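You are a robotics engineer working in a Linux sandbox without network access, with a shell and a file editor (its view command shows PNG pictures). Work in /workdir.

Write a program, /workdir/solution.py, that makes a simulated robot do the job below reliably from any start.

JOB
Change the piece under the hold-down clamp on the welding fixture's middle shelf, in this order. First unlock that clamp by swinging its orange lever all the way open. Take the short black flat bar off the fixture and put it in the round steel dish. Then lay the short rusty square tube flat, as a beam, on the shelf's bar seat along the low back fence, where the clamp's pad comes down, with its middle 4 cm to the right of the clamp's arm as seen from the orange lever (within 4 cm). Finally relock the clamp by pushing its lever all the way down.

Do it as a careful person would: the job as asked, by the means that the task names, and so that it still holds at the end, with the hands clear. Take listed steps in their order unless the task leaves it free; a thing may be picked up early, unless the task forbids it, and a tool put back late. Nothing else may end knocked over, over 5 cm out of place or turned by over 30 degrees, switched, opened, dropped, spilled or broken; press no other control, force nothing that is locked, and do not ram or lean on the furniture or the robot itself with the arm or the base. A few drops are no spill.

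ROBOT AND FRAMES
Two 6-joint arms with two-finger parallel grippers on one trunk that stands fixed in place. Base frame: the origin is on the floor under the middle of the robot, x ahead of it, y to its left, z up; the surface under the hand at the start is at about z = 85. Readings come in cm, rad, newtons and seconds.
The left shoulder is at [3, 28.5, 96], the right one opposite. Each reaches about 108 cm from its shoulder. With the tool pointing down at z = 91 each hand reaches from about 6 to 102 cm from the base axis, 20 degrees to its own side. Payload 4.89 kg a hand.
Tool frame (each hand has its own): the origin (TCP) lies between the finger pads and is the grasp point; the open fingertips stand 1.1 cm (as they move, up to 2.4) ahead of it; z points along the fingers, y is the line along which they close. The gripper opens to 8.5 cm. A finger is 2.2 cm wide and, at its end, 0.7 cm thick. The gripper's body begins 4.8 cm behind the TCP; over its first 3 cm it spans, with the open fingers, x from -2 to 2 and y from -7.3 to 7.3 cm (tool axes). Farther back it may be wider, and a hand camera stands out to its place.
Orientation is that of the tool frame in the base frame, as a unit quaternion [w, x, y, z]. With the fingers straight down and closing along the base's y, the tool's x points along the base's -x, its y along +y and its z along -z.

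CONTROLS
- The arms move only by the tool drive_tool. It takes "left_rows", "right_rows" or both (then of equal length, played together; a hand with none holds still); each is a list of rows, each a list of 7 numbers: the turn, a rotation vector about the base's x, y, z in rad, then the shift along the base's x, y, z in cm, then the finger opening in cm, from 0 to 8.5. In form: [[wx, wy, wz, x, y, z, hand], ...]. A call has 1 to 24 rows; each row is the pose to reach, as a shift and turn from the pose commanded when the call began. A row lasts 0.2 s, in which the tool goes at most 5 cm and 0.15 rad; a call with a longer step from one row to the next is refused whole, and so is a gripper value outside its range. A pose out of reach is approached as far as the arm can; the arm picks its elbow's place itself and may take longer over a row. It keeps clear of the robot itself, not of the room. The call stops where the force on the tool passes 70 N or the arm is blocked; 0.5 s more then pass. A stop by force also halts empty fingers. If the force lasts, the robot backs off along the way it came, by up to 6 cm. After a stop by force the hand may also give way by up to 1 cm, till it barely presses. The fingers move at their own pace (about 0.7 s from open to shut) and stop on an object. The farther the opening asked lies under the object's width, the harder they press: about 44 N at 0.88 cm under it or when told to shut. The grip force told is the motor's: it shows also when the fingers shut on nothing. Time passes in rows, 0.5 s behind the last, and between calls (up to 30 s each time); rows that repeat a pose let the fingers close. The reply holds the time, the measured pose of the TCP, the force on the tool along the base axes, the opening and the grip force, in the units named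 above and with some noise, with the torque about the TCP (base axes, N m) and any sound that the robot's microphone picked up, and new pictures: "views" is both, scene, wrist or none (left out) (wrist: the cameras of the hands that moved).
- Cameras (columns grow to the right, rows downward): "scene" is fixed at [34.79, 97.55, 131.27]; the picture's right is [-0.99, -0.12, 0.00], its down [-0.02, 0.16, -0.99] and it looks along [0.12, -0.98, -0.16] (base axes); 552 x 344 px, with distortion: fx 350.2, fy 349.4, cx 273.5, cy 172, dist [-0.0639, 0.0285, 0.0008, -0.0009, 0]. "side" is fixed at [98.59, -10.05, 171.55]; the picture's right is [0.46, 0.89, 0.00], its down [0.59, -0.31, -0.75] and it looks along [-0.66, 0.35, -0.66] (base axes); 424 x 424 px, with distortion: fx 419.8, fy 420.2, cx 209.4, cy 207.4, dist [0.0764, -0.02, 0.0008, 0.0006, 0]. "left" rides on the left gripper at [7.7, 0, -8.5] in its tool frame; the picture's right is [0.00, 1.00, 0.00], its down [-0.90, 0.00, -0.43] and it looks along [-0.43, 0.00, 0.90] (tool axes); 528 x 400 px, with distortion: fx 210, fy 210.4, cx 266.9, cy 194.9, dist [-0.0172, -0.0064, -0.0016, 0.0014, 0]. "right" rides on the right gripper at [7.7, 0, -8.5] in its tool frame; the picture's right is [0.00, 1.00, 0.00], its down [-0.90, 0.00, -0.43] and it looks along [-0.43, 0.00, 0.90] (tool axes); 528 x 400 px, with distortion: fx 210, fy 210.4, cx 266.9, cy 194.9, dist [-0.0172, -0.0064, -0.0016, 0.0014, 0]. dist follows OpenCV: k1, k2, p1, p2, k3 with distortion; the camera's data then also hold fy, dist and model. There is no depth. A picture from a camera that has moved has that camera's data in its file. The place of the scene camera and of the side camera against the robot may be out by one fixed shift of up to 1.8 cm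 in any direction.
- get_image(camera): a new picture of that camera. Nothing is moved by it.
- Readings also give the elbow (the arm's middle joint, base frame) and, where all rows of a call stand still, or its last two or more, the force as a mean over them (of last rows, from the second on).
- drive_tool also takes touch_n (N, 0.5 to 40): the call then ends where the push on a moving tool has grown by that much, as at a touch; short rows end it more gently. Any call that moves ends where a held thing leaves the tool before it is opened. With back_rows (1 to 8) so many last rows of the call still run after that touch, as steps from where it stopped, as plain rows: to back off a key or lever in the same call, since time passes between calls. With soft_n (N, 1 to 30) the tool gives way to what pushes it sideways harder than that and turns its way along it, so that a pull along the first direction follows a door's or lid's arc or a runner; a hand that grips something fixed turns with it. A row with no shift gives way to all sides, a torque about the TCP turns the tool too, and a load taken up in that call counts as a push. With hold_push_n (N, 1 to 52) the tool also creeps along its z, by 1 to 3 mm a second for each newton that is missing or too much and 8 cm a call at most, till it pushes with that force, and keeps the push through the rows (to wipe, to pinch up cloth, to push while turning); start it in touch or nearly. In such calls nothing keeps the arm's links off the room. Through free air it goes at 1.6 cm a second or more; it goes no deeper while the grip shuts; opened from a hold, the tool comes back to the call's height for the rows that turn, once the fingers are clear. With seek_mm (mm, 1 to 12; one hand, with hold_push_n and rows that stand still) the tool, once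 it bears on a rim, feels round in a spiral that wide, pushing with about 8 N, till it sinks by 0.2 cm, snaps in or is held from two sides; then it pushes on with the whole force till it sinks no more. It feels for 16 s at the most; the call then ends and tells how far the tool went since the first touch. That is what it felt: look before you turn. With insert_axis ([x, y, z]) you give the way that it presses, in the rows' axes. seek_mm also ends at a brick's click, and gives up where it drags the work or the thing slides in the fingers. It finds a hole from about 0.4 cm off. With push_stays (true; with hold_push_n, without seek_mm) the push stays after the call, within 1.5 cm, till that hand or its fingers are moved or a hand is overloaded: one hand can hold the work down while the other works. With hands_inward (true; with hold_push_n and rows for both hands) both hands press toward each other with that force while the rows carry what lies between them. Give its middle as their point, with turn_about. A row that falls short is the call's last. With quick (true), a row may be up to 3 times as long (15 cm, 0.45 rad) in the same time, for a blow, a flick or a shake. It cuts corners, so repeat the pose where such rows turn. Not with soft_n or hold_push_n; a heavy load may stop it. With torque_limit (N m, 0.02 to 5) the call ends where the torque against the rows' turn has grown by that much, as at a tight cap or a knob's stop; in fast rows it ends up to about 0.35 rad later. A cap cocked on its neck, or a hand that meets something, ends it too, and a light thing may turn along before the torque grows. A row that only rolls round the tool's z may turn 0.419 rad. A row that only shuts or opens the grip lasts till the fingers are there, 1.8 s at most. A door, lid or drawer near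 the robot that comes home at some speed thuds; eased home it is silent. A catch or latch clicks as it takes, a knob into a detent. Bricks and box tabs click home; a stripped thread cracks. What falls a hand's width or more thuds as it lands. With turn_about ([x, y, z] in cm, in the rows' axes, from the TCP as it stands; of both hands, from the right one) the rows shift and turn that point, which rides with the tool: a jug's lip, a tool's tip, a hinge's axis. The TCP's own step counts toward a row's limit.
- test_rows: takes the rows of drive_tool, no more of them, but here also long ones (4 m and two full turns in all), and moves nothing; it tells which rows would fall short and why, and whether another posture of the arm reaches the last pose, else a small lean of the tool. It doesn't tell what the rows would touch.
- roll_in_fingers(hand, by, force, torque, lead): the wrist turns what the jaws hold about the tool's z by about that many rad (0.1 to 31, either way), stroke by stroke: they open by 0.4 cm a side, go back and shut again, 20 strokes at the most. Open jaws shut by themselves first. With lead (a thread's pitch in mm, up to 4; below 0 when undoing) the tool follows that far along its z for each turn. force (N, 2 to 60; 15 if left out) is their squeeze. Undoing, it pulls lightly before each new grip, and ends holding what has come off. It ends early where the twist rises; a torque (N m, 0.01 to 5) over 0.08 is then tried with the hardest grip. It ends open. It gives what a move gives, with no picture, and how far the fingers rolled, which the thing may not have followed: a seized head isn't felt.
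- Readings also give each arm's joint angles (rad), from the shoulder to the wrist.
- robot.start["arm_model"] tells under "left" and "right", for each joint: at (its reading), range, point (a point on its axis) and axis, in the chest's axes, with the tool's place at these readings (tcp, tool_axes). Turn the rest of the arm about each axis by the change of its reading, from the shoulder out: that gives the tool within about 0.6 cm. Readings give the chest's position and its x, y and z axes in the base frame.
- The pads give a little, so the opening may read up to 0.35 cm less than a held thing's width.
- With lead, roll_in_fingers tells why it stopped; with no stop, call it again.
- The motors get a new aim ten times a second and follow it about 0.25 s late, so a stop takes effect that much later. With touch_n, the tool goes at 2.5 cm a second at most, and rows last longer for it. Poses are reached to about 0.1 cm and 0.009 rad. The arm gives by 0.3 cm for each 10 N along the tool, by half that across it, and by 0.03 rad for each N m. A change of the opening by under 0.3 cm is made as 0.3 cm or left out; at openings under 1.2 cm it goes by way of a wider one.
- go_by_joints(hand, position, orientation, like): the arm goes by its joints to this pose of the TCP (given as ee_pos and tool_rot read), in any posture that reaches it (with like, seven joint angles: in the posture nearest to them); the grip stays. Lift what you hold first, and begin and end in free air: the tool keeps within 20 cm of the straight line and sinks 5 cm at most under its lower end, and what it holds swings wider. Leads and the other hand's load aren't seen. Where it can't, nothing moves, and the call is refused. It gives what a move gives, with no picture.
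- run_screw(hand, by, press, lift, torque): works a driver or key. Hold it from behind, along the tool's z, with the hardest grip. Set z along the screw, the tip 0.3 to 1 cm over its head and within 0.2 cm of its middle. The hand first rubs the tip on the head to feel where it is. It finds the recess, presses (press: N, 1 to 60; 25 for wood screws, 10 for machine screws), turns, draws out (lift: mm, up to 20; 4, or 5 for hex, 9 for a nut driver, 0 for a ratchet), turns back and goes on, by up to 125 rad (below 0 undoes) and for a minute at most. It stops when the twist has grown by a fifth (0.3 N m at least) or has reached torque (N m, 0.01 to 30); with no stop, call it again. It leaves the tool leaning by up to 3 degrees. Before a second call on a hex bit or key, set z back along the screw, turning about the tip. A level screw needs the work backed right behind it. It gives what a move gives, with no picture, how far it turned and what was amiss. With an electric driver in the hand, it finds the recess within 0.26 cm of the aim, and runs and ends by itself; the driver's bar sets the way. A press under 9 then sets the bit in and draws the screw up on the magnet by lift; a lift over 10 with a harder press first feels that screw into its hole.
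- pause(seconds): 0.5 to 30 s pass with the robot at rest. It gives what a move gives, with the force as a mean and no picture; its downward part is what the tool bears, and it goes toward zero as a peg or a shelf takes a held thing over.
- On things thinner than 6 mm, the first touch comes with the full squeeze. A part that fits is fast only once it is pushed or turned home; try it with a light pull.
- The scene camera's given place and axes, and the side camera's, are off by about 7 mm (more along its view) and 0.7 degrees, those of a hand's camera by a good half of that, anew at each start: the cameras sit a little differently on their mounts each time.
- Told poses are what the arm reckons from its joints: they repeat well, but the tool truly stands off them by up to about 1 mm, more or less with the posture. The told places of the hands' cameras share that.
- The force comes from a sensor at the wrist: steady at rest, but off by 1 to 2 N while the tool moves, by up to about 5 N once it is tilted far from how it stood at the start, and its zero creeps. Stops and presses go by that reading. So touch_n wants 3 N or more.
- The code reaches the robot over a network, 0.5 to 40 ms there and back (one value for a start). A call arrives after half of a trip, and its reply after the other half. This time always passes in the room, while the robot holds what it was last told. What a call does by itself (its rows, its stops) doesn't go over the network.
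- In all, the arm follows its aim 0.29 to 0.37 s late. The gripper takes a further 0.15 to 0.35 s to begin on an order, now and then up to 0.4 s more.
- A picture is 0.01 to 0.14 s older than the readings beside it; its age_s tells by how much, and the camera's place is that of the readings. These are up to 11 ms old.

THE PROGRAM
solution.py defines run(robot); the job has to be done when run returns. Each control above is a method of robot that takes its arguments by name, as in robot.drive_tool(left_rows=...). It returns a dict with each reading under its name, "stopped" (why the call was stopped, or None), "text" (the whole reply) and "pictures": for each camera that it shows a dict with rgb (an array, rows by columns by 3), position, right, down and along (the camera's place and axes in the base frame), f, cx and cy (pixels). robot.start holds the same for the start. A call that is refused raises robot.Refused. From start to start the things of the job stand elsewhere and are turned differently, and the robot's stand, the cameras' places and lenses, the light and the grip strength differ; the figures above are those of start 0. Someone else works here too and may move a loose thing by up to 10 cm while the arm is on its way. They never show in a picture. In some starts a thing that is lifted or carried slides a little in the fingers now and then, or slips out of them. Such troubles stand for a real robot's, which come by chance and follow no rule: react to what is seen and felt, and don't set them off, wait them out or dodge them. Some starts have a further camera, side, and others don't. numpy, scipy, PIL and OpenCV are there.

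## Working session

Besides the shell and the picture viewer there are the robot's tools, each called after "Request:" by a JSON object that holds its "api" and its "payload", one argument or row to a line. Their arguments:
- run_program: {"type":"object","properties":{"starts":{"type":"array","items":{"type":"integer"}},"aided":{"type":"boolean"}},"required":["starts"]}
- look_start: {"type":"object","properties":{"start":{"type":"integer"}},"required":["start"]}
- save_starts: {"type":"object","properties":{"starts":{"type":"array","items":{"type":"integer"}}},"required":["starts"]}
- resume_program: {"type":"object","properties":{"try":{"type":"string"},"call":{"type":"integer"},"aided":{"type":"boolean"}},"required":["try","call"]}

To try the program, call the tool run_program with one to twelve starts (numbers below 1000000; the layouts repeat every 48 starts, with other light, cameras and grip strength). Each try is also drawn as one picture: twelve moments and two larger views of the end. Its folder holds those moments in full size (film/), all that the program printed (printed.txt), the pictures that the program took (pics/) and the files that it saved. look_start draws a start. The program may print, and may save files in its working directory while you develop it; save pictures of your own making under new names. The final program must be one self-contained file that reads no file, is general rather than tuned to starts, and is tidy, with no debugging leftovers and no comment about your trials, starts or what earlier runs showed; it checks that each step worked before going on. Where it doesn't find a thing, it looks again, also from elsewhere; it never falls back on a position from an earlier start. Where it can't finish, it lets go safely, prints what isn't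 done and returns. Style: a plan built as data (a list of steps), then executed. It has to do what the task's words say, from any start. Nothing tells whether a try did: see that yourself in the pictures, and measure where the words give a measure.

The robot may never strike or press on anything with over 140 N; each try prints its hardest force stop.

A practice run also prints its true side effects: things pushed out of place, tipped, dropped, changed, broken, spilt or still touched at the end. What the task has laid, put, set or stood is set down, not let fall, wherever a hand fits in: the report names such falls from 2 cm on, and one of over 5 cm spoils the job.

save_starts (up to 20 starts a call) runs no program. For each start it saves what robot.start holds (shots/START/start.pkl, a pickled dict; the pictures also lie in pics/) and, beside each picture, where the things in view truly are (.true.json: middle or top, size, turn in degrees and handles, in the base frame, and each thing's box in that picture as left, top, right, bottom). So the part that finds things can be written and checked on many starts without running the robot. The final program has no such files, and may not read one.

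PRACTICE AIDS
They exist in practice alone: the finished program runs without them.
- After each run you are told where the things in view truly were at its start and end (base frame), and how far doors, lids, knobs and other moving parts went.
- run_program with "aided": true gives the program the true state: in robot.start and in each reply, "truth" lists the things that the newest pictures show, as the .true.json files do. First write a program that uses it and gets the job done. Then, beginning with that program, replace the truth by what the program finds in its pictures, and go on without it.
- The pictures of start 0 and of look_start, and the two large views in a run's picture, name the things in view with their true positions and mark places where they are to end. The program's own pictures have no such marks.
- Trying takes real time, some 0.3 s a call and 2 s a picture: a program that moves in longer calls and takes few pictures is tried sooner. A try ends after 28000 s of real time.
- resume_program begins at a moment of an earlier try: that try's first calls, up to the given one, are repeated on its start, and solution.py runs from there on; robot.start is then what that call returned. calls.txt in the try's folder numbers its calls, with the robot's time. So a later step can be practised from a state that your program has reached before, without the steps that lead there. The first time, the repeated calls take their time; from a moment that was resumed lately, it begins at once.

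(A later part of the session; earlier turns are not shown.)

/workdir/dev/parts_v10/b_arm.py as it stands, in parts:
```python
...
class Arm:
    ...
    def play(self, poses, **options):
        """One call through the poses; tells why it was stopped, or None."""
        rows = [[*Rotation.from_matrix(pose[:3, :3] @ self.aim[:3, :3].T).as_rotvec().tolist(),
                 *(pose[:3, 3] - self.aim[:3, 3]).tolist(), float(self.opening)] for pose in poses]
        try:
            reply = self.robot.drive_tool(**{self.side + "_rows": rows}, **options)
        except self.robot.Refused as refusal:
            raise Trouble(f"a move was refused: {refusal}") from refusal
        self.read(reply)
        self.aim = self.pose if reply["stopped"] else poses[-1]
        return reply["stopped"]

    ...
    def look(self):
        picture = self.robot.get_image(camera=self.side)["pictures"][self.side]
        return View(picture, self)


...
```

View /tmp/v1139.png

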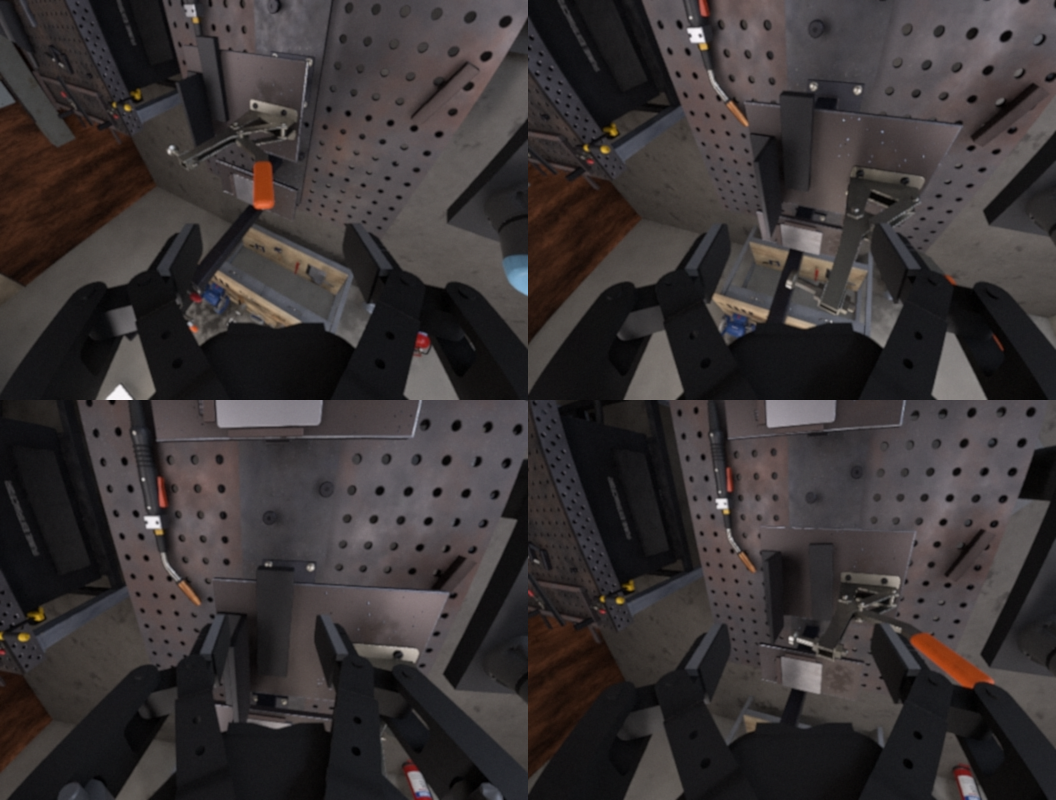

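Request:
{"api": "run_program", "payload": {
  "starts": [1146,1147,1148,1149,1150,1151,1248,1249,1250,1251,1252,1253]
}}

```text
start 1146: the program ran to its end; ended at 298 s after 129 calls; force stops 0; side effects: none; picture: runs/054_start1146/film.png
truly, at the start (base frame, cm): middle clamp lever middle [47.8, 23.8, 116.8], turned to -0.0 degrees (shut 0.0, open 58.0); flat bar middle [64.0, 20.0, 112.9], turned -90.0 degrees; steel parts dish middle [37.5, -19.3, 87.1], turned -54.0 degrees; rusty tube end middle [38.4, 14.0, 86.3], turned -15.0 degrees; crossbar seat top [65.4, 25.1, 112.3], turned -90.0 degrees; right clamp bar middle [61.3, -6.0, 138.7], turned to 0.0 degrees (shut -1.0, open 82.0); right clamp lever middle [62.9, -19.5, 138.7], turned to -0.0 degrees (shut 0.0, open 58.0); middle clamp bar middle [61.4, 23.8, 118.2], turned to -0.0 degrees (shut -1.0, open 82.0); left clamp bar middle [61.3, 56.2, 138.1], turned to 0.0 degrees (shut -1.0, open 82.0); left push clamp lever middle [62.1, 58.6, 133.6], turned to 98.0 degrees (shut 0.0, open 98.0); left push clamp plunger middle [66.1, 57.0, 133.6], slid to 1.21 (shut -0.1, open 1.4); foot plate middle [65.9, -2.6, 104.8], turned -90.0 degrees
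truly, at the end (base frame, cm): middle clamp lever middle [47.8, 23.8, 116.8], turned to -0.0 degrees (shut 0.0, open 58.0); flat bar middle [37.5, -19.7, 87.4], turned -77.0 degrees; steel parts dish middle [37.5, -19.6, 87.1], turned -56.0 degrees; rusty tube end middle [65.4, 19.7, 113.6], turned 90.0 degrees; crossbar seat top [65.4, 25.1, 112.3], turned -90.0 degrees; left clamp bar middle [61.3, 56.2, 138.1], turned to -0.0 degrees (shut -1.0, open 82.0); left push clamp lever middle [62.1, 58.6, 133.6], turned to 98.0 degrees (shut 0.0, open 98.0); left clamp lever middle [62.9, 69.7, 138.1], turned to 0.0 degrees (shut 0.0, open 58.0); middle clamp bar middle [61.4, 23.8, 118.2], turned to 0.0 degrees (shut -1.0, open 82.0); right clamp lever middle [62.9, -19.5, 138.7], turned to 0.0 degrees (shut 0.0, open 58.0); foot plate middle [32.4, -40.0, 91.3], turned -90.0 degrees; foot plate middle [65.4, 51.8, 104.8], turned -90.0 degrees; foot plate middle [33.3, -40.2, 90.7], turned -90.0 degrees; foot plate middle [33.0, -40.2, 90.1], turned -90.0 degrees
truly, parts that move: middle clamp lever turns from 0 (shut) to 58 (open) degrees: -0 at the start, -0 to 57.6 on the way, -0 at the end; right clamp bar turns from -1 (shut) to 82 (open) degrees: 0 at the start, 0 to 0 on the way, -0 at the end; right clamp lever turns from 0 (shut) to 58 (open) degrees: -0 at the start, -0 to -0 on the way, 0 at the end; middle clamp bar turns from -1 (shut) to 82 (open) degrees: -0 at the start, -0 to 78.7 on the way, 0 at the end; left clamp bar turns from -1 (shut) to 82 (open) degrees: 0 at the start, 0 to 0 on the way, -0 at the end; left push clamp lever turns from 0 (shut) to 98 (open) degrees: 98 at the start, 98 to 98 on the way, 98 at the end; left push clamp plunger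 slides from -1 (shut) to 14 (open) mm: 12.1 at the start, 12.1 to 12.1 on the way, 12.1 at the end; left clamp lever turns from 0 (shut) to 58 (open) degrees: 0 at the start, 0 to 0 on the way, 0 at the end
Done: find the fixture.
Done: unlock the middle clamp.
Done: put the flat bar in the dish.
Done: lay the tube on the bar seat.
Done: relock the middle clamp.
Done: see that both pieces are still in place.
Done: take the hands away.

start 1147: the program ran to its end; ended at 435 s after 183 calls; force stops 0; side effects: none; picture: runs/054_start1147/film.png
truly, at the start (base frame, cm): middle clamp lever middle [62.8, 18.8, 116.8], turned to -0.0 degrees (shut 0.0, open 58.0); flat bar middle [79.0, 15.0, 112.9], turned -90.0 degrees; steel parts dish middle [50.9, -16.2, 87.1], turned -180.0 degrees; rusty tube end middle [54.0, 7.8, 86.3], turned -38.0 degrees; crossbar seat top [80.4, 20.1, 112.3], turned -90.0 degrees; right clamp bar middle [76.3, -11.0, 138.7], turned to 0.0 degrees (shut -1.0, open 82.0); right clamp lever middle [77.9, -24.5, 138.7], turned to -0.0 degrees (shut 0.0, open 58.0); right push clamp lever middle [79.7, -18.6, 133.5], turned to 0.0 degrees (shut 0.0, open 98.0)
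truly, at the end (base frame, cm): middle clamp lever middle [62.8, 18.8, 116.8], turned to -0.0 degrees (shut 0.0, open 58.0); flat bar middle [50.9, -16.3, 87.2], turned -60.0 degrees; steel parts dish middle [50.9, -16.2, 87.1], turned -180.0 degrees; rusty tube end middle [80.3, 15.0, 113.6], turned -89.0 degrees; crossbar seat top [80.4, 20.1, 112.3], turned -90.0 degrees; left clamp bar middle [76.3, 51.2, 138.1], turned to -0.0 degrees (shut -1.0, open 82.0); left push clamp lever middle [77.1, 53.6, 133.6], turned to 98.0 degrees (shut 0.0, open 98.0)
truly, parts that move: middle clamp lever turns from 0 (shut) to 58 (open) degrees: -0 at the start, -0 to 58 on the way, -0 at the end; right clamp bar turns from -1 (shut) to 82 (open) degrees: 0 at the start, 0 to 0 on the way, -0 at the end; right clamp lever turns from 0 (shut) to 58 (open) degrees: -0 at the start, -0 to -0 on the way, 0 at the end; right push clamp lever turns from 0 (shut) to 98 (open) degrees: 0 at the start, 0 to 0 on the way, 0 at the end; middle clamp bar turns from -1 (shut) to 82 (open) degrees: -0 at the start, -0 to 79.8 on the way, 0 at the end; left clamp bar turns from -1 (shut) to 82 (open) degrees: 0 at the start, 0 to 0 on the way, -0 at the end; left push clamp plunger slides from -1 (shut) to 14 (open) mm: 12.1 at the start, 12.1 to 12.1 on the way, 12.1 at the end; left push clamp lever turns from 0 (shut) to 98 (open) degrees: 98 at the start, 98 to 98 on the way, 98 at the end
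Done: find the fixture.
Done: unlock the middle clamp.
Done: put the flat bar in the dish.
Trying to lay the tube on the bar seat: the left arm was held up: stopped in row 4 (left hand): the held thing left the tool; the commanded pose is now the measured one.
The square tube slipped out of the left hand.
Done: lay the tube on the bar seat.
Done: relock the middle clamp.
Done: see that both pieces are still in place.
Done: take the hands away.

start 1148: the program ran to its end; ended at 408 s after 172 calls; force stops 0; side effects: none; picture: runs/054_start1148/film.png
truly, at the start (base frame, cm): middle clamp lever middle [47.8, 13.8, 116.8], turned to -0.0 degrees (shut 0.0, open 58.0); flat bar middle [64.0, 10.0, 112.9], turned -90.0 degrees; steel parts dish middle [34.7, -17.2, 87.1], turned -55.0 degrees; rusty tube end middle [33.3, 10.1, 86.3], turned -59.0 degrees; crossbar seat top [65.4, 15.1, 112.3], turned -90.0 degrees; right clamp bar middle [61.3, -16.0, 138.7], turned to 0.0 degrees (shut -1.0, open 82.0); right push clamp lever middle [64.7, -23.6, 133.5], turned to 0.0 degrees (shut 0.0, open 98.0); right clamp lever middle [62.9, -29.5, 138.7], turned to -0.0 degrees (shut 0.0, open 58.0); middle clamp bar middle [61.4, 13.8, 118.2], turned to -0.0 degrees (shut -1.0, open 82.0); left clamp bar middle [61.3, 46.2, 138.1], turned to 0.0 degrees (shut -1.0, open 82.0); left push clamp lever middle [62.1, 48.6, 133.6], turned to 98.0 degrees (shut 0.0, open 98.0); left push clamp plunger middle [66.1, 47.0, 133.6], slid to 1.21 (shut -0.1, open 1.4); foot plate middle [65.9, -12.6, 104.8], turned -90.0 degrees
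truly, at the end (base frame, cm): middle clamp lever middle [47.8, 13.8, 116.8], turned to -0.0 degrees (shut 0.0, open 58.0); flat bar middle [34.8, -17.1, 87.4], turned 120.0 degrees; steel parts dish middle [34.7, -17.1, 87.1], turned -55.0 degrees; rusty tube end middle [65.3, 9.8, 113.6], turned 90.0 degrees; crossbar seat top [65.4, 15.1, 112.3], turned -90.0 degrees; left clamp bar middle [61.3, 46.2, 138.1], turned to -0.0 degrees (shut -1.0, open 82.0); left push clamp lever middle [62.1, 48.6, 133.6], turned to 98.0 degrees (shut 0.0, open 98.0); left clamp lever middle [62.9, 59.7, 138.1], turned to 0.0 degrees (shut 0.0, open 58.0); right clamp lever middle [62.9, -29.5, 138.7], turned to 0.0 degrees (shut 0.0, open 58.0); right push clamp lever middle [64.7, -23.6, 133.5], turned to 0.0 degrees (shut 0.0, open 98.0); foot plate middle [32.4, -50.0, 91.3], turned -90.0 degrees; right clamp bar middle [61.3, -16.0, 138.7], turned to -0.0 degrees (shut -1.0, open 82.0); foot plate middle [33.3, -50.2, 90.7], turned -90.0 degrees; foot plate middle [33.0, -50.2, 90.1], turned -90.0 degrees; foot plate middle [65.4, 41.8, 104.8], turned -90.0 degrees; foot plate middle [32.5, -50.1, 89.5], turned -88.0 degrees
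truly, parts that move: middle clamp lever turns from 0 (shut) to 58 (open) degrees: -0 at the start, -0 to 57.7 on the way, -0 at the end; right clamp bar turns from -1 (shut) to 82 (open) degrees: 0 at the start, 0 to 0 on the way, -0 at the end; right push clamp lever turns from 0 (shut) to 98 (open) degrees: 0 at the start, 0 to 0 on the way, 0 at the end; right clamp lever turns from 0 (shut) to 58 (open) degrees: -0 at the start, -0 to -0 on the way, 0 at the end; middle clamp bar turns from -1 (shut) to 82 (open) degrees: -0 at the start, -0 to 79 on the way, 0 at the end; left clamp bar turns from -1 (shut) to 82 (open) degrees: 0 at the start, 0 to 0 on the way, -0 at the end; left push clamp lever turns from 0 (shut) to 98 (open) degrees: 98 at the start, 98 to 98 on the way, 98 at the end; left push clamp plunger slides from -1 (shut) to 14 (open) mm: 12.1 at the start, 12.1 to 12.1 on the way, 12.1 at the end
Done: find the fixture.
Done: unlock the middle clamp.
Done: put the flat bar in the dish.
The square tube slipped out of the left hand.
Trying to lay the tube on the bar seat: the square tube has to be taken again.
Done: lay the tube on the bar seat.
Done: relock the middle clamp.
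Done: see that both pieces are still in place.
Done: take the hands away.

start 1149: the program ran to its end; ended at 298 s after 126 calls; force stops 0; side effects: none; picture: runs/054_start1149/film.png
truly, at the start (base frame, cm): middle clamp lever middle [42.8, 18.8, 116.8], turned to -0.0 degrees (shut 0.0, open 58.0); flat bar middle [59.0, 15.0, 112.9], turned -90.0 degrees; steel parts dish middle [32.2, -14.1, 87.1], turned 65.0 degrees; rusty tube end middle [24.4, 27.2, 86.3], turned 80.0 degrees; crossbar seat top [60.4, 20.1, 112.3], turned -90.0 degrees; right clamp bar middle [56.3, -11.0, 138.7], turned to 0.0 degrees (shut -1.0, open 82.0); right push clamp plunger middle [61.1, -10.6, 133.5], slid to 0.0 (shut -0.1, open 1.4); right push clamp lever middle [59.7, -18.6, 133.5], turned to 0.0 degrees (shut 0.0, open 98.0); left clamp bar middle [56.3, 51.2, 138.1], turned to 0.0 degrees (shut -1.0, open 82.0); left push clamp lever middle [57.1, 53.6, 133.6], turned to 98.0 degrees (shut 0.0, open 98.0); middle clamp bar middle [56.4, 18.8, 118.2], turned to -0.0 degrees (shut -1.0, open 82.0); foot plate middle [60.9, -7.6, 104.8], turned -90.0 degrees; left clamp lever middle [57.9, 64.7, 138.1], turned to -0.0 degrees (shut 0.0, open 58.0)
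truly, at the end (base frame, cm): middle clamp lever middle [42.8, 18.8, 116.8], turned to -0.0 degrees (shut 0.0, open 58.0); flat bar middle [32.1, -14.1, 87.4], turned -165.0 degrees; steel parts dish middle [32.2, -14.1, 87.1], turned 65.0 degrees; rusty tube end middle [60.3, 14.8, 113.6], turned 90.0 degrees; crossbar seat top [60.4, 20.1, 112.3], turned -90.0 degrees; left clamp bar middle [56.3, 51.2, 138.1], turned to -0.0 degrees (shut -1.0, open 82.0); left push clamp lever middle [57.1, 53.6, 133.6], turned to 98.0 degrees (shut 0.0, open 98.0); left clamp lever middle [57.9, 64.7, 138.1], turned to 0.0 degrees (shut 0.0, open 58.0); foot plate middle [60.4, 46.8, 104.8], turned -90.0 degrees; middle clamp bar middle [56.4, 18.8, 118.2], turned to 0.0 degrees (shut -1.0, open 82.0); foot plate middle [27.4, -45.0, 91.3], turned -90.0 degrees; foot plate middle [28.3, -45.2, 90.7], turned -90.0 degrees; right clamp bar middle [56.3, -11.0, 138.7], turned to -0.0 degrees (shut -1.0, open 82.0); foot plate middle [28.0, -45.2, 90.1], turned -90.0 degrees
truly, parts that move: middle clamp lever turns from 0 (shut) to 58 (open) degrees: -0 at the start, -0 to 58 on the way, -0 at the end; right clamp bar turns from -1 (shut) to 82 (open) degrees: 0 at the start, 0 to 0 on the way, -0 at the end; right push clamp plunger slides from -1 (shut) to 14 (open) mm: 0 at the start, 0 to 0 on the way, 0 at the end; right push clamp lever turns from 0 (shut) to 98 (open) degrees: 0 at the start, 0 to 0 on the way, 0 at the end; left clamp bar turns from -1 (shut) to 82 (open) degrees: 0 at the start, 0 to 0 on the way, -0 at the end; left push clamp lever turns from 0 (shut) to 98 (open) degrees: 98 at the start, 98 to 98 on the way, 98 at the end; middle clamp bar turns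 from -1 (shut) to 82 (open) degrees: -0 at the start, -0 to 79.7 on the way, 0 at the end; left clamp lever turns from 0 (shut) to 58 (open) degrees: -0 at the start, -0 to -0 on the way, 0 at the end
Done: find the fixture.
Done: unlock the middle clamp.
Done: put the flat bar in the dish.
Done: lay the tube on the bar seat.
Done: relock the middle clamp.
Done: see that both pieces are still in place.
Done: take the hands away.

start 1150: the program ran to its end; ended at 367 s after 150 calls; force stops 0; side effects: none; picture: runs/054_start1150/film.png
truly, at the start (base frame, cm): middle clamp lever middle [72.8, 18.8, 116.8], turned to -0.0 degrees (shut 0.0, open 58.0); flat bar middle [89.0, 15.0, 112.9], turned -90.0 degrees; steel parts dish middle [62.4, -18.2, 87.1], turned -112.0 degrees; rusty tube end middle [59.4, 19.9, 86.3], turned -9.0 degrees; crossbar seat top [90.4, 20.1, 112.3], turned -90.0 degrees
truly, at the end (base frame, cm): middle clamp lever middle [72.8, 18.8, 116.8], turned to -0.0 degrees (shut 0.0, open 58.0); flat bar middle [61.9, -18.5, 87.4], turned 117.0 degrees; steel parts dish middle [62.4, -18.2, 87.1], turned -112.0 degrees; rusty tube end middle [90.3, 14.8, 113.6], turned 89.0 degrees; crossbar seat top [90.4, 20.1, 112.3], turned -90.0 degrees
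truly, parts that move: middle clamp lever turns from 0 (shut) to 58 (open) degrees: -0 at the start, -0 to 58 on the way, -0 at the end; middle clamp bar turns from -1 (shut) to 82 (open) degrees: -0 at the start, -0 to 79.8 on the way, 0 at the end; right clamp bar turns from -1 (shut) to 82 (open) degrees: 0 at the start, 0 to 0 on the way, -0 at the end; left clamp bar turns from -1 (shut) to 82 (open) degrees: 0 at the start, 0 to 0 on the way, -0 at the end; left push clamp plunger slides from -1 (shut) to 14 (open) mm: 12.1 at the start, 12.1 to 12.1 on the way, 12.1 at the end; left push clamp lever turns from 0 (shut) to 98 (open) degrees: 98 at the start, 98 to 98 on the way, 98 at the end; left clamp lever turns from 0 (shut) to 58 (open) degrees: 0 at the start, 0 to 0 on the way, 0 at the end; torch trigger slides from 0 (shut) to 5 (open) mm: -0 at the start, -0 to -0 on the way, -0 at the end
Done: find the fixture.
Done: unlock the middle clamp.
Done: put the flat bar in the dish.
Done: lay the tube on the bar seat.
Done: relock the middle clamp.
Done: see that both pieces are still in place.
Done: take the hands away.

start 1151: the program ran to its end; ended at 319 s after 132 calls; force stops 0; side effects: none; picture: runs/054_start1151/film.png
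truly, at the start (base frame, cm): middle clamp lever middle [42.8, 18.8, 116.8], turned to -0.0 degrees (shut 0.0, open 58.0); flat bar middle [59.0, 15.0, 112.9], turned -90.0 degrees; steel parts dish middle [32.3, -25.7, 87.1], turned -145.0 degrees; rusty tube end middle [39.2, 10.7, 86.3], turned 107.0 degrees; crossbar seat top [60.4, 20.1, 112.3], turned -90.0 degrees; right clamp bar middle [56.3, -11.0, 138.7], turned to 0.0 degrees (shut -1.0, open 82.0); right push clamp lever middle [59.7, -18.6, 133.5], turned to 0.0 degrees (shut 0.0, open 98.0); right clamp lever middle [57.9, -24.5, 138.7], turned to -0.0 degrees (shut 0.0, open 58.0); left clamp bar middle [56.3, 51.2, 138.1], turned to 0.0 degrees (shut -1.0, open 82.0); middle clamp bar middle [56.4, 18.8, 118.2], turned to -0.0 degrees (shut -1.0, open 82.0); left push clamp lever middle [57.1, 53.6, 133.6], turned to 98.0 degrees (shut 0.0, open 98.0); left push clamp plunger middle [61.1, 52.0, 133.6], slid to 1.21 (shut -0.1, open 1.4); foot plate middle [60.9, -7.6, 104.8], turned -90.0 degrees; foot plate middle [60.4, 46.8, 104.8], turned -90.0 degrees; welding fixture middle [58.7, 19.8, 115.6], turned -90.0 degrees
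truly, at the end (base frame, cm): middle clamp lever middle [42.8, 18.8, 116.8], turned to -0.0 degrees (shut 0.0, open 58.0); flat bar middle [32.3, -25.7, 87.3], turned 0.0 degrees; steel parts dish middle [32.4, -25.7, 87.1], turned -145.0 degrees; rusty tube end middle [60.4, 14.9, 113.6], turned -90.0 degrees; crossbar seat top [60.4, 20.1, 112.3], turned -90.0 degrees; left clamp bar middle [56.3, 51.2, 138.1], turned to -0.0 degrees (shut -1.0, open 82.0); left push clamp lever middle [57.1, 53.6, 133.6], turned to 98.0 degrees (shut 0.0, open 98.0); right clamp lever middle [57.9, -24.5, 138.7], turned to 0.0 degrees (shut 0.0, open 58.0); right push clamp lever middle [59.7, -18.6, 133.5], turned to 0.0 degrees (shut 0.0, open 98.0); foot plate middle [60.4, 46.8, 104.8], turned -90.0 degrees; middle clamp bar middle [56.4, 18.8, 118.2], turned to 0.0 degrees (shut -1.0, open 82.0); foot plate middle [27.4, -45.0, 91.3], turned -90.0 degrees; foot plate middle [28.3, -45.2, 90.7], turned -90.0 degrees; right clamp bar middle [56.3, -11.0, 138.7], turned to -0.0 degrees (shut -1.0, open 82.0); foot plate middle [28.0, -45.2, 90.1], turned -90.0 degrees; foot plate middle [27.5, -45.1, 89.5], turned -88.0 degrees
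truly, parts that move: middle clamp lever turns from 0 (shut) to 58 (open) degrees: -0 at the start, -0 to 57.8 on the way, -0 at the end; right clamp bar turns from -1 (shut) to 82 (open) degrees: 0 at the start, 0 to 0 on the way, -0 at the end; right push clamp lever turns from 0 (shut) to 98 (open) degrees: 0 at the start, 0 to 0 on the way, 0 at the end; right clamp lever turns from 0 (shut) to 58 (open) degrees: -0 at the start, -0 to -0 on the way, 0 at the end; left clamp bar turns from -1 (shut) to 82 (open) degrees: 0 at the start, 0 to 0 on the way, -0 at the end; middle clamp bar turns from -1 (shut) to 82 (open) degrees: -0 at the start, -0 to 79.3 on the way, 0 at the end; left push clamp lever turns from 0 (shut) to 98 (open) degrees: 98 at the start, 98 to 98 on the way, 98 at the end; left push clamp plunger slides from -1 (shut) to 14 (open) mm: 12.1 at the start, 12.1 to 12.1 on the way, 12.1 at the end
Done: find the fixture.
Done: unlock the middle clamp.
Done: put the flat bar in the dish.
Done: lay the tube on the bar seat.
Done: relock the middle clamp.
Done: see that both pieces are still in place.
Done: take the hands away.

start 1248: the program ran to its end; ended at 399 s after 164 calls; force stops 0; side effects: none; picture: runs/054_start1248/film.png
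truly, at the start (base frame, cm): middle clamp lever middle [47.8, 18.8, 116.8], turned to -0.0 degrees (shut 0.0, open 58.0); flat bar middle [64.0, 15.0, 112.9], turned -90.0 degrees; steel parts dish middle [38.0, -7.2, 87.1], turned -80.0 degrees; rusty tube end middle [36.3, 14.8, 86.3], turned -91.0 degrees; crossbar seat top [65.4, 20.1, 112.3], turned -90.0 degrees; right clamp bar middle [61.3, -11.0, 138.7], turned to 0.0 degrees (shut -1.0, open 82.0); right push clamp lever middle [64.7, -18.6, 133.5], turned to 0.0 degrees (shut 0.0, open 98.0); right clamp lever middle [62.9, -24.5, 138.7], turned to -0.0 degrees (shut 0.0, open 58.0); middle clamp bar middle [61.4, 18.8, 118.2], turned to -0.0 degrees (shut -1.0, open 82.0); left clamp bar middle [61.3, 51.2, 138.1], turned to 0.0 degrees (shut -1.0, open 82.0); foot plate middle [65.9, -7.6, 104.8], turned -90.0 degrees; left push clamp lever middle [62.1, 53.6, 133.6], turned to 98.0 degrees (shut 0.0, open 98.0)
truly, at the end (base frame, cm): middle clamp lever middle [47.8, 18.8, 116.8], turned to -0.0 degrees (shut 0.0, open 58.0); flat bar middle [38.0, -7.2, 87.4], turned 180.0 degrees; steel parts dish middle [38.0, -7.2, 87.1], turned -79.0 degrees; rusty tube end middle [65.4, 14.8, 113.6], turned -90.0 degrees; crossbar seat top [65.4, 20.1, 112.3], turned -90.0 degrees; left clamp bar middle [61.3, 51.2, 138.1], turned to -0.0 degrees (shut -1.0, open 82.0); left push clamp lever middle [62.1, 53.6, 133.6], turned to 98.0 degrees (shut 0.0, open 98.0); left clamp lever middle [62.9, 64.7, 138.1], turned to 0.0 degrees (shut 0.0, open 58.0); right clamp lever middle [62.9, -24.5, 138.7], turned to 0.0 degrees (shut 0.0, open 58.0); foot plate middle [32.4, -45.0, 91.3], turned -90.0 degrees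; right push clamp lever middle [64.7, -18.6, 133.5], turned to 0.0 degrees (shut 0.0, open 98.0); foot plate middle [33.3, -45.2, 90.7], turned -90.0 degrees; foot plate middle [65.4, 46.8, 104.8], turned -90.0 degrees; middle clamp bar middle [61.4, 18.8, 118.2], turned to 0.0 degrees (shut -1.0, open 82.0); foot plate middle [33.0, -45.2, 90.1], turned -90.0 degrees; foot plate middle [32.5, -45.1, 89.5], turned -88.0 degrees
truly, parts that move: middle clamp lever turns from 0 (shut) to 58 (open) degrees: -0 at the start, -0 to 58 on the way, -0 at the end; right clamp bar turns from -1 (shut) to 82 (open) degrees: 0 at the start, 0 to 0 on the way, -0 at the end; right push clamp lever turns from 0 (shut) to 98 (open) degrees: 0 at the start, 0 to 0 on the way, 0 at the end; right clamp lever turns from 0 (shut) to 58 (open) degrees: -0 at the start, -0 to -0 on the way, 0 at the end; middle clamp bar turns from -1 (shut) to 82 (open) degrees: -0 at the start, -0 to 79.8 on the way, 0 at the end; left clamp bar turns from -1 (shut) to 82 (open) degrees: 0 at the start, 0 to 0 on the way, -0 at the end; left push clamp lever turns from 0 (shut) to 98 (open) degrees: 98 at the start, 98 to 98 on the way, 98 at the end; torch trigger slides from 0 (shut) to 5 (open) mm: -0 at the start, -0 to -0 on the way, -0 at the end
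Done: find the fixture.
Done: unlock the middle clamp.
The flat bar slipped out of the left hand.
Trying to put the flat bar in the dish: the flat bar has to be taken again.
Done: put the flat bar in the dish.
Done: lay the tube on the bar seat.
Done: relock the middle clamp.
Done: see that both pieces are still in place.
Done: take the hands away.

start 1249: the program ran to its end; ended at 293 s after 127 calls; force stops 0; side effects: none; picture: runs/054_start1249/film.png
truly, at the start (base frame, cm): middle clamp lever middle [47.8, 13.8, 116.8], turned to -0.0 degrees (shut 0.0, open 58.0); flat bar middle [64.0, 10.0, 112.9], turned -90.0 degrees; steel parts dish middle [33.0, -8.5, 87.1], turned 17.0 degrees; rusty tube end middle [40.8, 18.6, 86.3], turned -148.0 degrees; crossbar seat top [65.4, 15.1, 112.3], turned -90.0 degrees; right clamp bar middle [61.3, -16.0, 138.7], turned to 0.0 degrees (shut -1.0, open 82.0); right push clamp lever middle [64.7, -23.6, 133.5], turned to 0.0 degrees (shut 0.0, open 98.0); middle clamp bar middle [61.4, 13.8, 118.2], turned to -0.0 degrees (shut -1.0, open 82.0); left clamp bar middle [61.3, 46.2, 138.1], turned to 0.0 degrees (shut -1.0, open 82.0); left push clamp lever middle [62.1, 48.6, 133.6], turned to 98.0 degrees (shut 0.0, open 98.0); foot plate middle [65.9, -12.6, 104.8], turned -90.0 degrees; left push clamp plunger middle [66.1, 47.0, 133.6], slid to 1.21 (shut -0.1, open 1.4)
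truly, at the end (base frame, cm): middle clamp lever middle [47.8, 13.8, 116.8], turned to -0.0 degrees (shut 0.0, open 58.0); flat bar middle [33.0, -8.6, 87.4], turned -60.0 degrees; steel parts dish middle [33.0, -8.5, 87.1], turned 18.0 degrees; rusty tube end middle [65.3, 9.7, 113.6], turned -90.0 degrees; crossbar seat top [65.4, 15.1, 112.3], turned -90.0 degrees; left clamp bar middle [61.3, 46.2, 138.1], turned to -0.0 degrees (shut -1.0, open 82.0); left push clamp lever middle [62.1, 48.6, 133.6], turned to 98.0 degrees (shut 0.0, open 98.0); left clamp lever middle [62.9, 59.7, 138.1], turned to 0.0 degrees (shut 0.0, open 58.0); left push clamp plunger middle [66.1, 47.0, 133.6], slid to 1.21 (shut -0.1, open 1.4); foot plate middle [32.4, -50.0, 91.3], turned -90.0 degrees; right clamp bar middle [61.3, -16.0, 138.7], turned to -0.0 degrees (shut -1.0, open 82.0); foot plate middle [33.3, -50.2, 90.7], turned -90.0 degrees; foot plate middle [65.4, 41.8, 104.8], turned -90.0 degrees; foot plate middle [33.0, -50.2, 90.1], turned -90.0 degrees; foot plate middle [32.5, -50.1, 89.5], turned -88.0 degrees
truly, parts that move: middle clamp lever turns from 0 (shut) to 58 (open) degrees: -0 at the start, -0 to 58 on the way, -0 at the end; right clamp bar turns from -1 (shut) to 82 (open) degrees: 0 at the start, 0 to 0 on the way, -0 at the end; right push clamp lever turns from 0 (shut) to 98 (open) degrees: 0 at the start, 0 to 0 on the way, 0 at the end; middle clamp bar turns from -1 (shut) to 82 (open) degrees: -0 at the start, -0 to 79.8 on the way, 0 at the end; left clamp bar turns from -1 (shut) to 82 (open) degrees: 0 at the start, 0 to 0 on the way, -0 at the end; left push clamp lever turns from 0 (shut) to 98 (open) degrees: 98 at the start,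 98 to 98 on the way, 98 at the end; left push clamp plunger slides from -1 (shut) to 14 (open) mm: 12.1 at the start, 12.1 to 12.1 on the way, 12.1 at the end; torch trigger slides from 0 (shut) to 5 (open) mm: -0 at the start, -0 to -0 on the way, -0 at the end
Done: find the fixture.
Done: unlock the middle clamp.
Done: put the flat bar in the dish.
Done: lay the tube on the bar seat.
Done: relock the middle clamp.
Done: see that both pieces are still in place.
Done: take the hands away.

start 1250: the program ran to its end; ended at 292 s after 127 calls; force stops 0; side effects: none; picture: runs/054_start1250/film.png
truly, at the start (base frame, cm): middle clamp lever middle [57.8, 23.8, 116.8], turned to -0.0 degrees (shut 0.0, open 58.0); flat bar middle [74.0, 20.0, 112.9], turned -90.0 degrees; steel parts dish middle [45.1, -18.6, 87.1], turned -150.0 degrees; rusty tube end middle [51.7, 12.7, 86.3], turned -15.0 degrees; crossbar seat top [75.4, 25.1, 112.3], turned -90.0 degrees; right clamp bar middle [71.3, -6.0, 138.7], turned to 0.0 degrees (shut -1.0, open 82.0); right clamp lever middle [72.9, -19.5, 138.7], turned to -0.0 degrees (shut 0.0, open 58.0); right push clamp lever middle [74.7, -13.6, 133.5], turned to 0.0 degrees (shut 0.0, open 98.0); left clamp bar middle [71.3, 56.2, 138.1], turned to 0.0 degrees (shut -1.0, open 82.0); middle clamp bar middle [71.4, 23.8, 118.2], turned to -0.0 degrees (shut -1.0, open 82.0)
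truly, at the end (base frame, cm): middle clamp lever middle [57.8, 23.8, 116.8], turned to -0.0 degrees (shut 0.0, open 58.0); flat bar middle [45.1, -18.6, 87.1], turned -60.0 degrees; steel parts dish middle [45.1, -18.6, 87.1], turned -150.0 degrees; rusty tube end middle [75.4, 19.7, 113.6], turned 90.0 degrees; crossbar seat top [75.4, 25.1, 112.3], turned -90.0 degrees; left clamp bar middle [71.3, 56.2, 138.1], turned to -0.0 degrees (shut -1.0, open 82.0); left push clamp lever middle [72.1, 58.6, 133.6], turned to 98.0 degrees (shut 0.0, open 98.0); left push clamp plunger middle [76.1, 57.0, 133.6], slid to 1.21 (shut -0.1, open 1.4); foot plate middle [42.4, -40.0, 91.3], turned -90.0 degrees
truly, parts that move: middle clamp lever turns from 0 (shut) to 58 (open) degrees: -0 at the start, -0 to 58 on the way, -0 at the end; right clamp bar turns from -1 (shut) to 82 (open) degrees: 0 at the start, 0 to 0 on the way, -0 at the end; right clamp lever turns from 0 (shut) to 58 (open) degrees: -0 at the start, -0 to -0 on the way, 0 at the end; right push clamp lever turns from 0 (shut) to 98 (open) degrees: 0 at the start, 0 to 0 on the way, 0 at the end; left clamp bar turns from -1 (shut) to 82 (open) degrees: 0 at the start, 0 to 0 on the way, -0 at the end; middle clamp bar turns from -1 (shut) to 82 (open) degrees: -0 at the start, -0 to 79.8 on the way, 0 at the end; left push clamp plunger slides from -1 (shut) to 14 (open) mm: 12.1 at the start, 12.1 to 12.1 on the way, 12.1 at the end; left push clamp lever turns from 0 (shut) to 98 (open) degrees: 98 at the start, 98 to 98 on the way, 98 at the end
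Done: find the fixture.
Done: unlock the middle clamp.
Done: put the flat bar in the dish.
Done: lay the tube on the bar seat.
Done: relock the middle clamp.
Done: see that both pieces are still in place.
Done: take the hands away.

start 1251: the program ran to its end; ended at 417 s after 174 calls; force stops 0; side effects: none; picture: runs/054_start1251/film.png
truly, at the start (base frame, cm): middle clamp lever middle [77.8, 13.8, 116.8], turned to -0.0 degrees (shut 0.0, open 58.0); flat bar middle [94.0, 10.0, 112.9], turned -90.0 degrees; steel parts dish middle [65.4, -9.2, 87.1], turned 141.0 degrees; rusty tube end middle [70.4, 14.7, 86.3], turned 80.0 degrees; crossbar seat top [95.4, 15.1, 112.3], turned -90.0 degrees
truly, at the end (base frame, cm): middle clamp lever middle [77.8, 13.8, 116.8], turned to -0.0 degrees (shut 0.0, open 58.0); flat bar middle [64.8, -9.4, 87.4], turned 118.0 degrees; steel parts dish middle [65.4, -9.2, 87.1], turned 141.0 degrees; rusty tube end middle [95.3, 9.4, 113.6], turned 91.0 degrees; crossbar seat top [95.4, 15.1, 112.3], turned -90.0 degrees
truly, parts that move: middle clamp lever turns from 0 (shut) to 58 (open) degrees: -0 at the start, -0 to 58 on the way, -0 at the end; middle clamp bar turns from -1 (shut) to 82 (open) degrees: -0 at the start, -0 to 79.8 on the way, 0 at the end; right clamp bar turns from -1 (shut) to 82 (open) degrees: 0 at the start, 0 to 0 on the way, -0 at the end; right push clamp lever turns from 0 (shut) to 98 (open) degrees: 0 at the start, 0 to 0 on the way, 0 at the end; right clamp lever turns from 0 (shut) to 58 (open) degrees: -0 at the start, -0 to -0 on the way, 0 at the end; left clamp bar turns from -1 (shut) to 82 (open) degrees: 0 at the start, 0 to 0 on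 the way, -0 at the end; left push clamp lever turns from 0 (shut) to 98 (open) degrees: 98 at the start, 98 to 98 on the way, 98 at the end; left clamp lever turns from 0 (shut) to 58 (open) degrees: 0 at the start, 0 to 0 on the way, 0 at the end
Done: find the fixture.
Done: unlock the middle clamp.
Done: put the flat bar in the dish.
Trying to lay the tube on the bar seat: the hand touched something on its way to the square tube.
Trying to lay the tube on the bar seat: the left arm fell short of its aim.
Done: lay the tube on the bar seat.
Done: relock the middle clamp.
Done: see that both pieces are still in place.
Done: take the hands away.

start 1252: the program ran to its end; ended at 290 s after 126 calls; force stops 0; side effects: none; picture: runs/054_start1252/film.png
truly, at the start (base frame, cm): middle clamp lever middle [47.8, 23.8, 116.8], turned to -0.0 degrees (shut 0.0, open 58.0); flat bar middle [64.0, 20.0, 112.9], turned -90.0 degrees; steel parts dish middle [37.7, -11.4, 87.1], turned -76.0 degrees; rusty tube end middle [41.6, 8.0, 86.3], turned -75.0 degrees; crossbar seat top [65.4, 25.1, 112.3], turned -90.0 degrees; right clamp bar middle [61.3, -6.0, 138.7], turned to 0.0 degrees (shut -1.0, open 82.0); right push clamp lever middle [64.7, -13.6, 133.5], turned to 0.0 degrees (shut 0.0, open 98.0); right clamp lever middle [62.9, -19.5, 138.7], turned to -0.0 degrees (shut 0.0, open 58.0); middle clamp bar middle [61.4, 23.8, 118.2], turned to -0.0 degrees (shut -1.0, open 82.0); left clamp bar middle [61.3, 56.2, 138.1], turned to 0.0 degrees (shut -1.0, open 82.0); left push clamp lever middle [62.1, 58.6, 133.6], turned to 98.0 degrees (shut 0.0, open 98.0); left push clamp plunger middle [66.1, 57.0, 133.6], slid to 1.21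 (shut -0.1, open 1.4); foot plate middle [65.9, -2.6, 104.8], turned -90.0 degrees
truly, at the end (base frame, cm): middle clamp lever middle [47.8, 23.8, 116.8], turned to -0.0 degrees (shut 0.0, open 58.0); flat bar middle [37.7, -11.4, 87.4], turned 180.0 degrees; steel parts dish middle [37.7, -11.4, 87.1], turned -76.0 degrees; rusty tube end middle [65.3, 19.9, 113.6], turned 90.0 degrees; crossbar seat top [65.4, 25.1, 112.3], turned -90.0 degrees; left clamp bar middle [61.3, 56.2, 138.1], turned to -0.0 degrees (shut -1.0, open 82.0); left push clamp lever middle [62.1, 58.6, 133.6], turned to 98.0 degrees (shut 0.0, open 98.0); left push clamp plunger middle [66.1, 57.0, 133.6], slid to 1.21 (shut -0.1, open 1.4); left clamp lever middle [62.9, 69.7, 138.1], turned to 0.0 degrees (shut 0.0, open 58.0); middle clamp bar middle [61.4, 23.8, 118.2], turned to 0.0 degrees (shut -1.0, open 82.0); right clamp lever middle [62.9, -19.5, 138.7], turned to 0.0 degrees (shut 0.0, open 58.0); foot plate middle [32.4, -40.0, 91.3], turned -90.0 degrees; foot plate middle [65.4, 51.8, 104.8], turned -90.0 degrees; foot plate middle [33.3, -40.2, 90.7], turned -90.0 degrees; foot plate middle [33.0, -40.2, 90.1], turned -90.0 degrees
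truly, parts that move: middle clamp lever turns from 0 (shut) to 58 (open) degrees: -0 at the start, -0 to 57.8 on the way, -0 at the end; right clamp bar turns from -1 (shut) to 82 (open) degrees: 0 at the start, 0 to 0 on the way, -0 at the end; right push clamp lever turns from 0 (shut) to 98 (open) degrees: 0 at the start, 0 to 0 on the way, 0 at the end; right clamp lever turns from 0 (shut) to 58 (open) degrees: -0 at the start, -0 to -0 on the way, 0 at the end; middle clamp bar turns from -1 (shut) to 82 (open) degrees: -0 at the start, -0 to 79.2 on the way, 0 at the end; left clamp bar turns from -1 (shut) to 82 (open) degrees: 0 at the start, 0 to 0 on the way, -0 at the end; left push clamp lever turns from 0 (shut) to 98 (open) degrees: 98 at the start, 98 to 98 on the way, 98 at the end; left push clamp plunger slides from -1 (shut) to 14 (open) mm: 12.1 at the start, 12.1 to 12.1 on the way, 12.1 at the end
Done: find the fixture.
Done: unlock the middle clamp.
Done: put the flat bar in the dish.
Done: lay the tube on the bar seat.
Done: relock the middle clamp.
Done: see that both pieces are still in place.
Done: take the hands away.

start 1253: the program ran to its end; ended at 433 s after 177 calls; force stops 0; side effects: none; picture: runs/054_start1253/film.png
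truly, at the start (base frame, cm): middle clamp lever middle [67.8, 13.8, 116.8], turned to -0.0 degrees (shut 0.0, open 58.0); flat bar middle [84.0, 10.0, 112.9], turned -90.0 degrees; steel parts dish middle [58.5, -32.0, 87.1], turned -109.0 degrees; rusty tube end middle [58.1, 19.5, 86.3], turned 162.0 degrees; crossbar seat top [85.4, 15.1, 112.3], turned -90.0 degrees; right clamp bar middle [81.3, -16.0, 138.7], turned to 0.0 degrees (shut -1.0, open 82.0)
truly, at the end (base frame, cm): middle clamp lever middle [67.8, 13.8, 116.8], turned to -0.0 degrees (shut 0.0, open 58.0); flat bar middle [58.2, -31.5, 87.4], turned -164.0 degrees; steel parts dish middle [58.5, -32.0, 87.1], turned -109.0 degrees; rusty tube end middle [85.2, 9.6, 113.6], turned -92.0 degrees; crossbar seat top [85.4, 15.1, 112.3], turned -90.0 degrees
truly, parts that move: middle clamp lever turns from 0 (shut) to 58 (open) degrees: -0 at the start, -0 to 57.7 on the way, -0 at the end; right clamp bar turns from -1 (shut) to 82 (open) degrees: 0 at the start, 0 to 0 on the way, -0 at the end; middle clamp bar turns from -1 (shut) to 82 (open) degrees: -0 at the start, -0 to 79 on the way, 0 at the end; right push clamp lever turns from 0 (shut) to 98 (open) degrees: 0 at the start, 0 to 0 on the way, 0 at the end; right clamp lever turns from 0 (shut) to 58 (open) degrees: -0 at the start, -0 to -0 on the way, 0 at the end; left clamp bar turns from -1 (shut) to 82 (open) degrees: 0 at the start, 0 to 0 on the way, -0 at the end; left push clamp lever turns from 0 (shut) to 98 (open) degrees: 98 at the start, 98 to 98 on the way, 98 at the end; torch trigger slides from 0 (shut) to 5 (open) mm: -0 at the start, -0 to -0 on the way, -0 at the end
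Done: find the fixture.
Done: unlock the middle clamp.
Done: put the flat bar in the dish.
Trying to lay the tube on the bar seat: the fingers did not close squarely on the square tube.
Done: lay the tube on the bar seat.
Done: relock the middle clamp.
Done: see that both pieces are still in place.
Done: take the hands away.
```

View /workdir/runs/054_start1251/film.png

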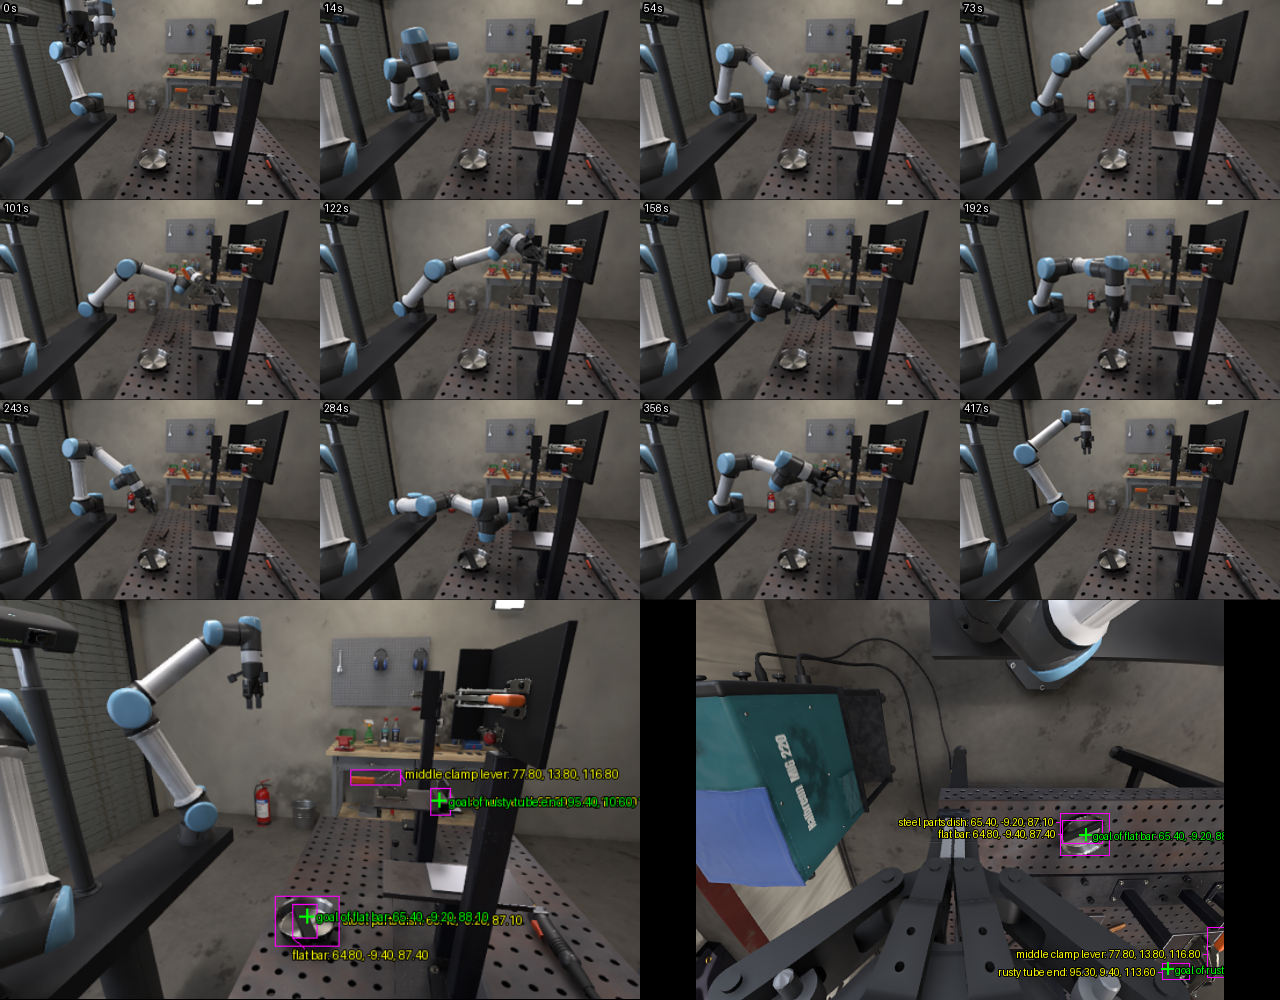

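```bash
cd /workdir; ls runs/054_start1251/pics/*.png | xargs -n1 basename | tr '\n' ' '; echo; sed -n 76,150p runs/054_start1251/calls.txt | tr '\n' ';' | sed 's/drive_tool/d/g; s/get_image/IMG/g'; echo; grep -n "fell short" -B28 -A8 dev/parts/b_arm.py
```

```text
000_left.png 000_right.png 000_scene.png 000_side.png 001_left.png 002_right.png 003_scene.png 004_side.png 008_left.png 010_left.png 013_left.png 015_left.png 018_left.png 021_left.png 044_left.png 046_left.png 068_left.png 088_left.png 103_left.png 105_left.png 110_left.png 123_left.png 125_left.png 130_left.png 148_left.png 164_left.png 182_left.png 184_left.png 201_left.png 204_left.png 207_left.png 
76 187.2 s d;77 192.0 s d;78 193.6 s d;79 194.8 s d;80 194.8 s IMG;81 200.3 s d;82 200.3 s IMG;83 204.9 s d;84 206.1 s d;85 210.9 s d;86 210.9 s IMG;87 212.2 s d;88 215.8 s d;89 217.3 s d;90 218.1 s d;91 219.3 s d;92 220.9 s d;93 224.5 s d;94 230.2 s d;95 231.6 s d;96 232.8 s d;97 232.8 s IMG;98 237.1 s d;99 237.1 s IMG;100 241.6 s d;101 242.8 s d;102 245.4 s d;103 245.4 s IMG;104 246.8 s d;105 250.4 s d;106 252.6 s d;107 254.6 s d;108 255.8 s d;109 256.9 s d;110 259.1 s d;111 262.7 s d;112 263.9 s d;113 269.3 s d;114 271.1 s d;115 272.4 s d;116 273.6 s d;117 274.8 s d;118 278.7 s d;119 278.7 s IMG;120 280.7 s d;121 284.4 s d;122 288.6 s d;123 290.7 s d;124 291.7 s d;125 294.7 s d;126 295.7 s d;127 296.9 s d;128 298.1 s d;129 301.7 s d;130 304.9 s d;131 306.5 s d;132 307.7 s d;133 307.7 s IMG;134 310.5 s d;135 311.7 s d;136 315.1 s d;137 319.1 s d;138 322.7 s d;139 326.3 s d;140 329.9 s d;141 334.4 s d;142 336.0 s d;143 339.6 s d;144 343.9 s d;145 347.4 s d;146 352.2 s d;147 355.9 s d;148 355.9 s IMG;149 358.7 s d;150 358.7 s IMG;
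162-        return reply["stopped"]
163-
164-    @staticmethod
165-    def effort(curve):
166-        """Shares of a curve of poses, and the way in cm up to each; a turn counts as way too."""
167-        shares = np.linspace(0, 1, 41)
168-        poses = curve(shares)
169-        distance, angle = gap(poses[:-1], poses[1:])
170-        return shares, np.concatenate([[0], np.cumsum(np.maximum(distance, angle / 1.9) + 1e-6)])
171-
172-    def sweep(self, curve, pace):
173-        """Through free air along curve(shares), easing in and out, at most pace cm a row."""
174-        shares, way = self.effort(curve)
175-        calls = int(way[-1] / pace // 15) + 1
176-        count = int(np.ceil(1.5 * way[-1] / pace / calls))
177-        time = np.arange(1, count + 1) / count
178-        for call in range(calls):
179-            start = self.aim
180-            poses = list(curve(np.interp((call + time * time * (3 - 2 * time)) / calls * way[-1], way, shares)))
181-            stopped = self.play(poses + poses[-1:])
182-            if stopped:
183-                raise Trouble(f"the {self.side} arm was held up: {stopped}")
184-            if self.newtons > 18:
185-                self.play(poses[::-1] + [start])
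186-                raise Trouble(f"the {self.side} hand met something on its way and went back")
187-        if gap(self.pose, self.aim)[0] > 0.25:
188-            self.play([self.aim] * 4)
189-        if gap(self.pose, self.aim)[0] > 1.0:
190:            raise Trouble(f"the {self.side} arm fell short of its aim")
191-
192-    def glide(self, target, pace=2.5):
193-        start = self.aim
194-        self.sweep(lambda shares: between(start, target, shares), pace)
195-
196-    def feel_along(self, curve, newtons, pace):
197-        """Along a short curve in one call, unless something is touched; tells whether it was."""
198-        count = int(np.clip(np.ceil(self.effort(curve)[1][-1] / pace), 2, 22))
```

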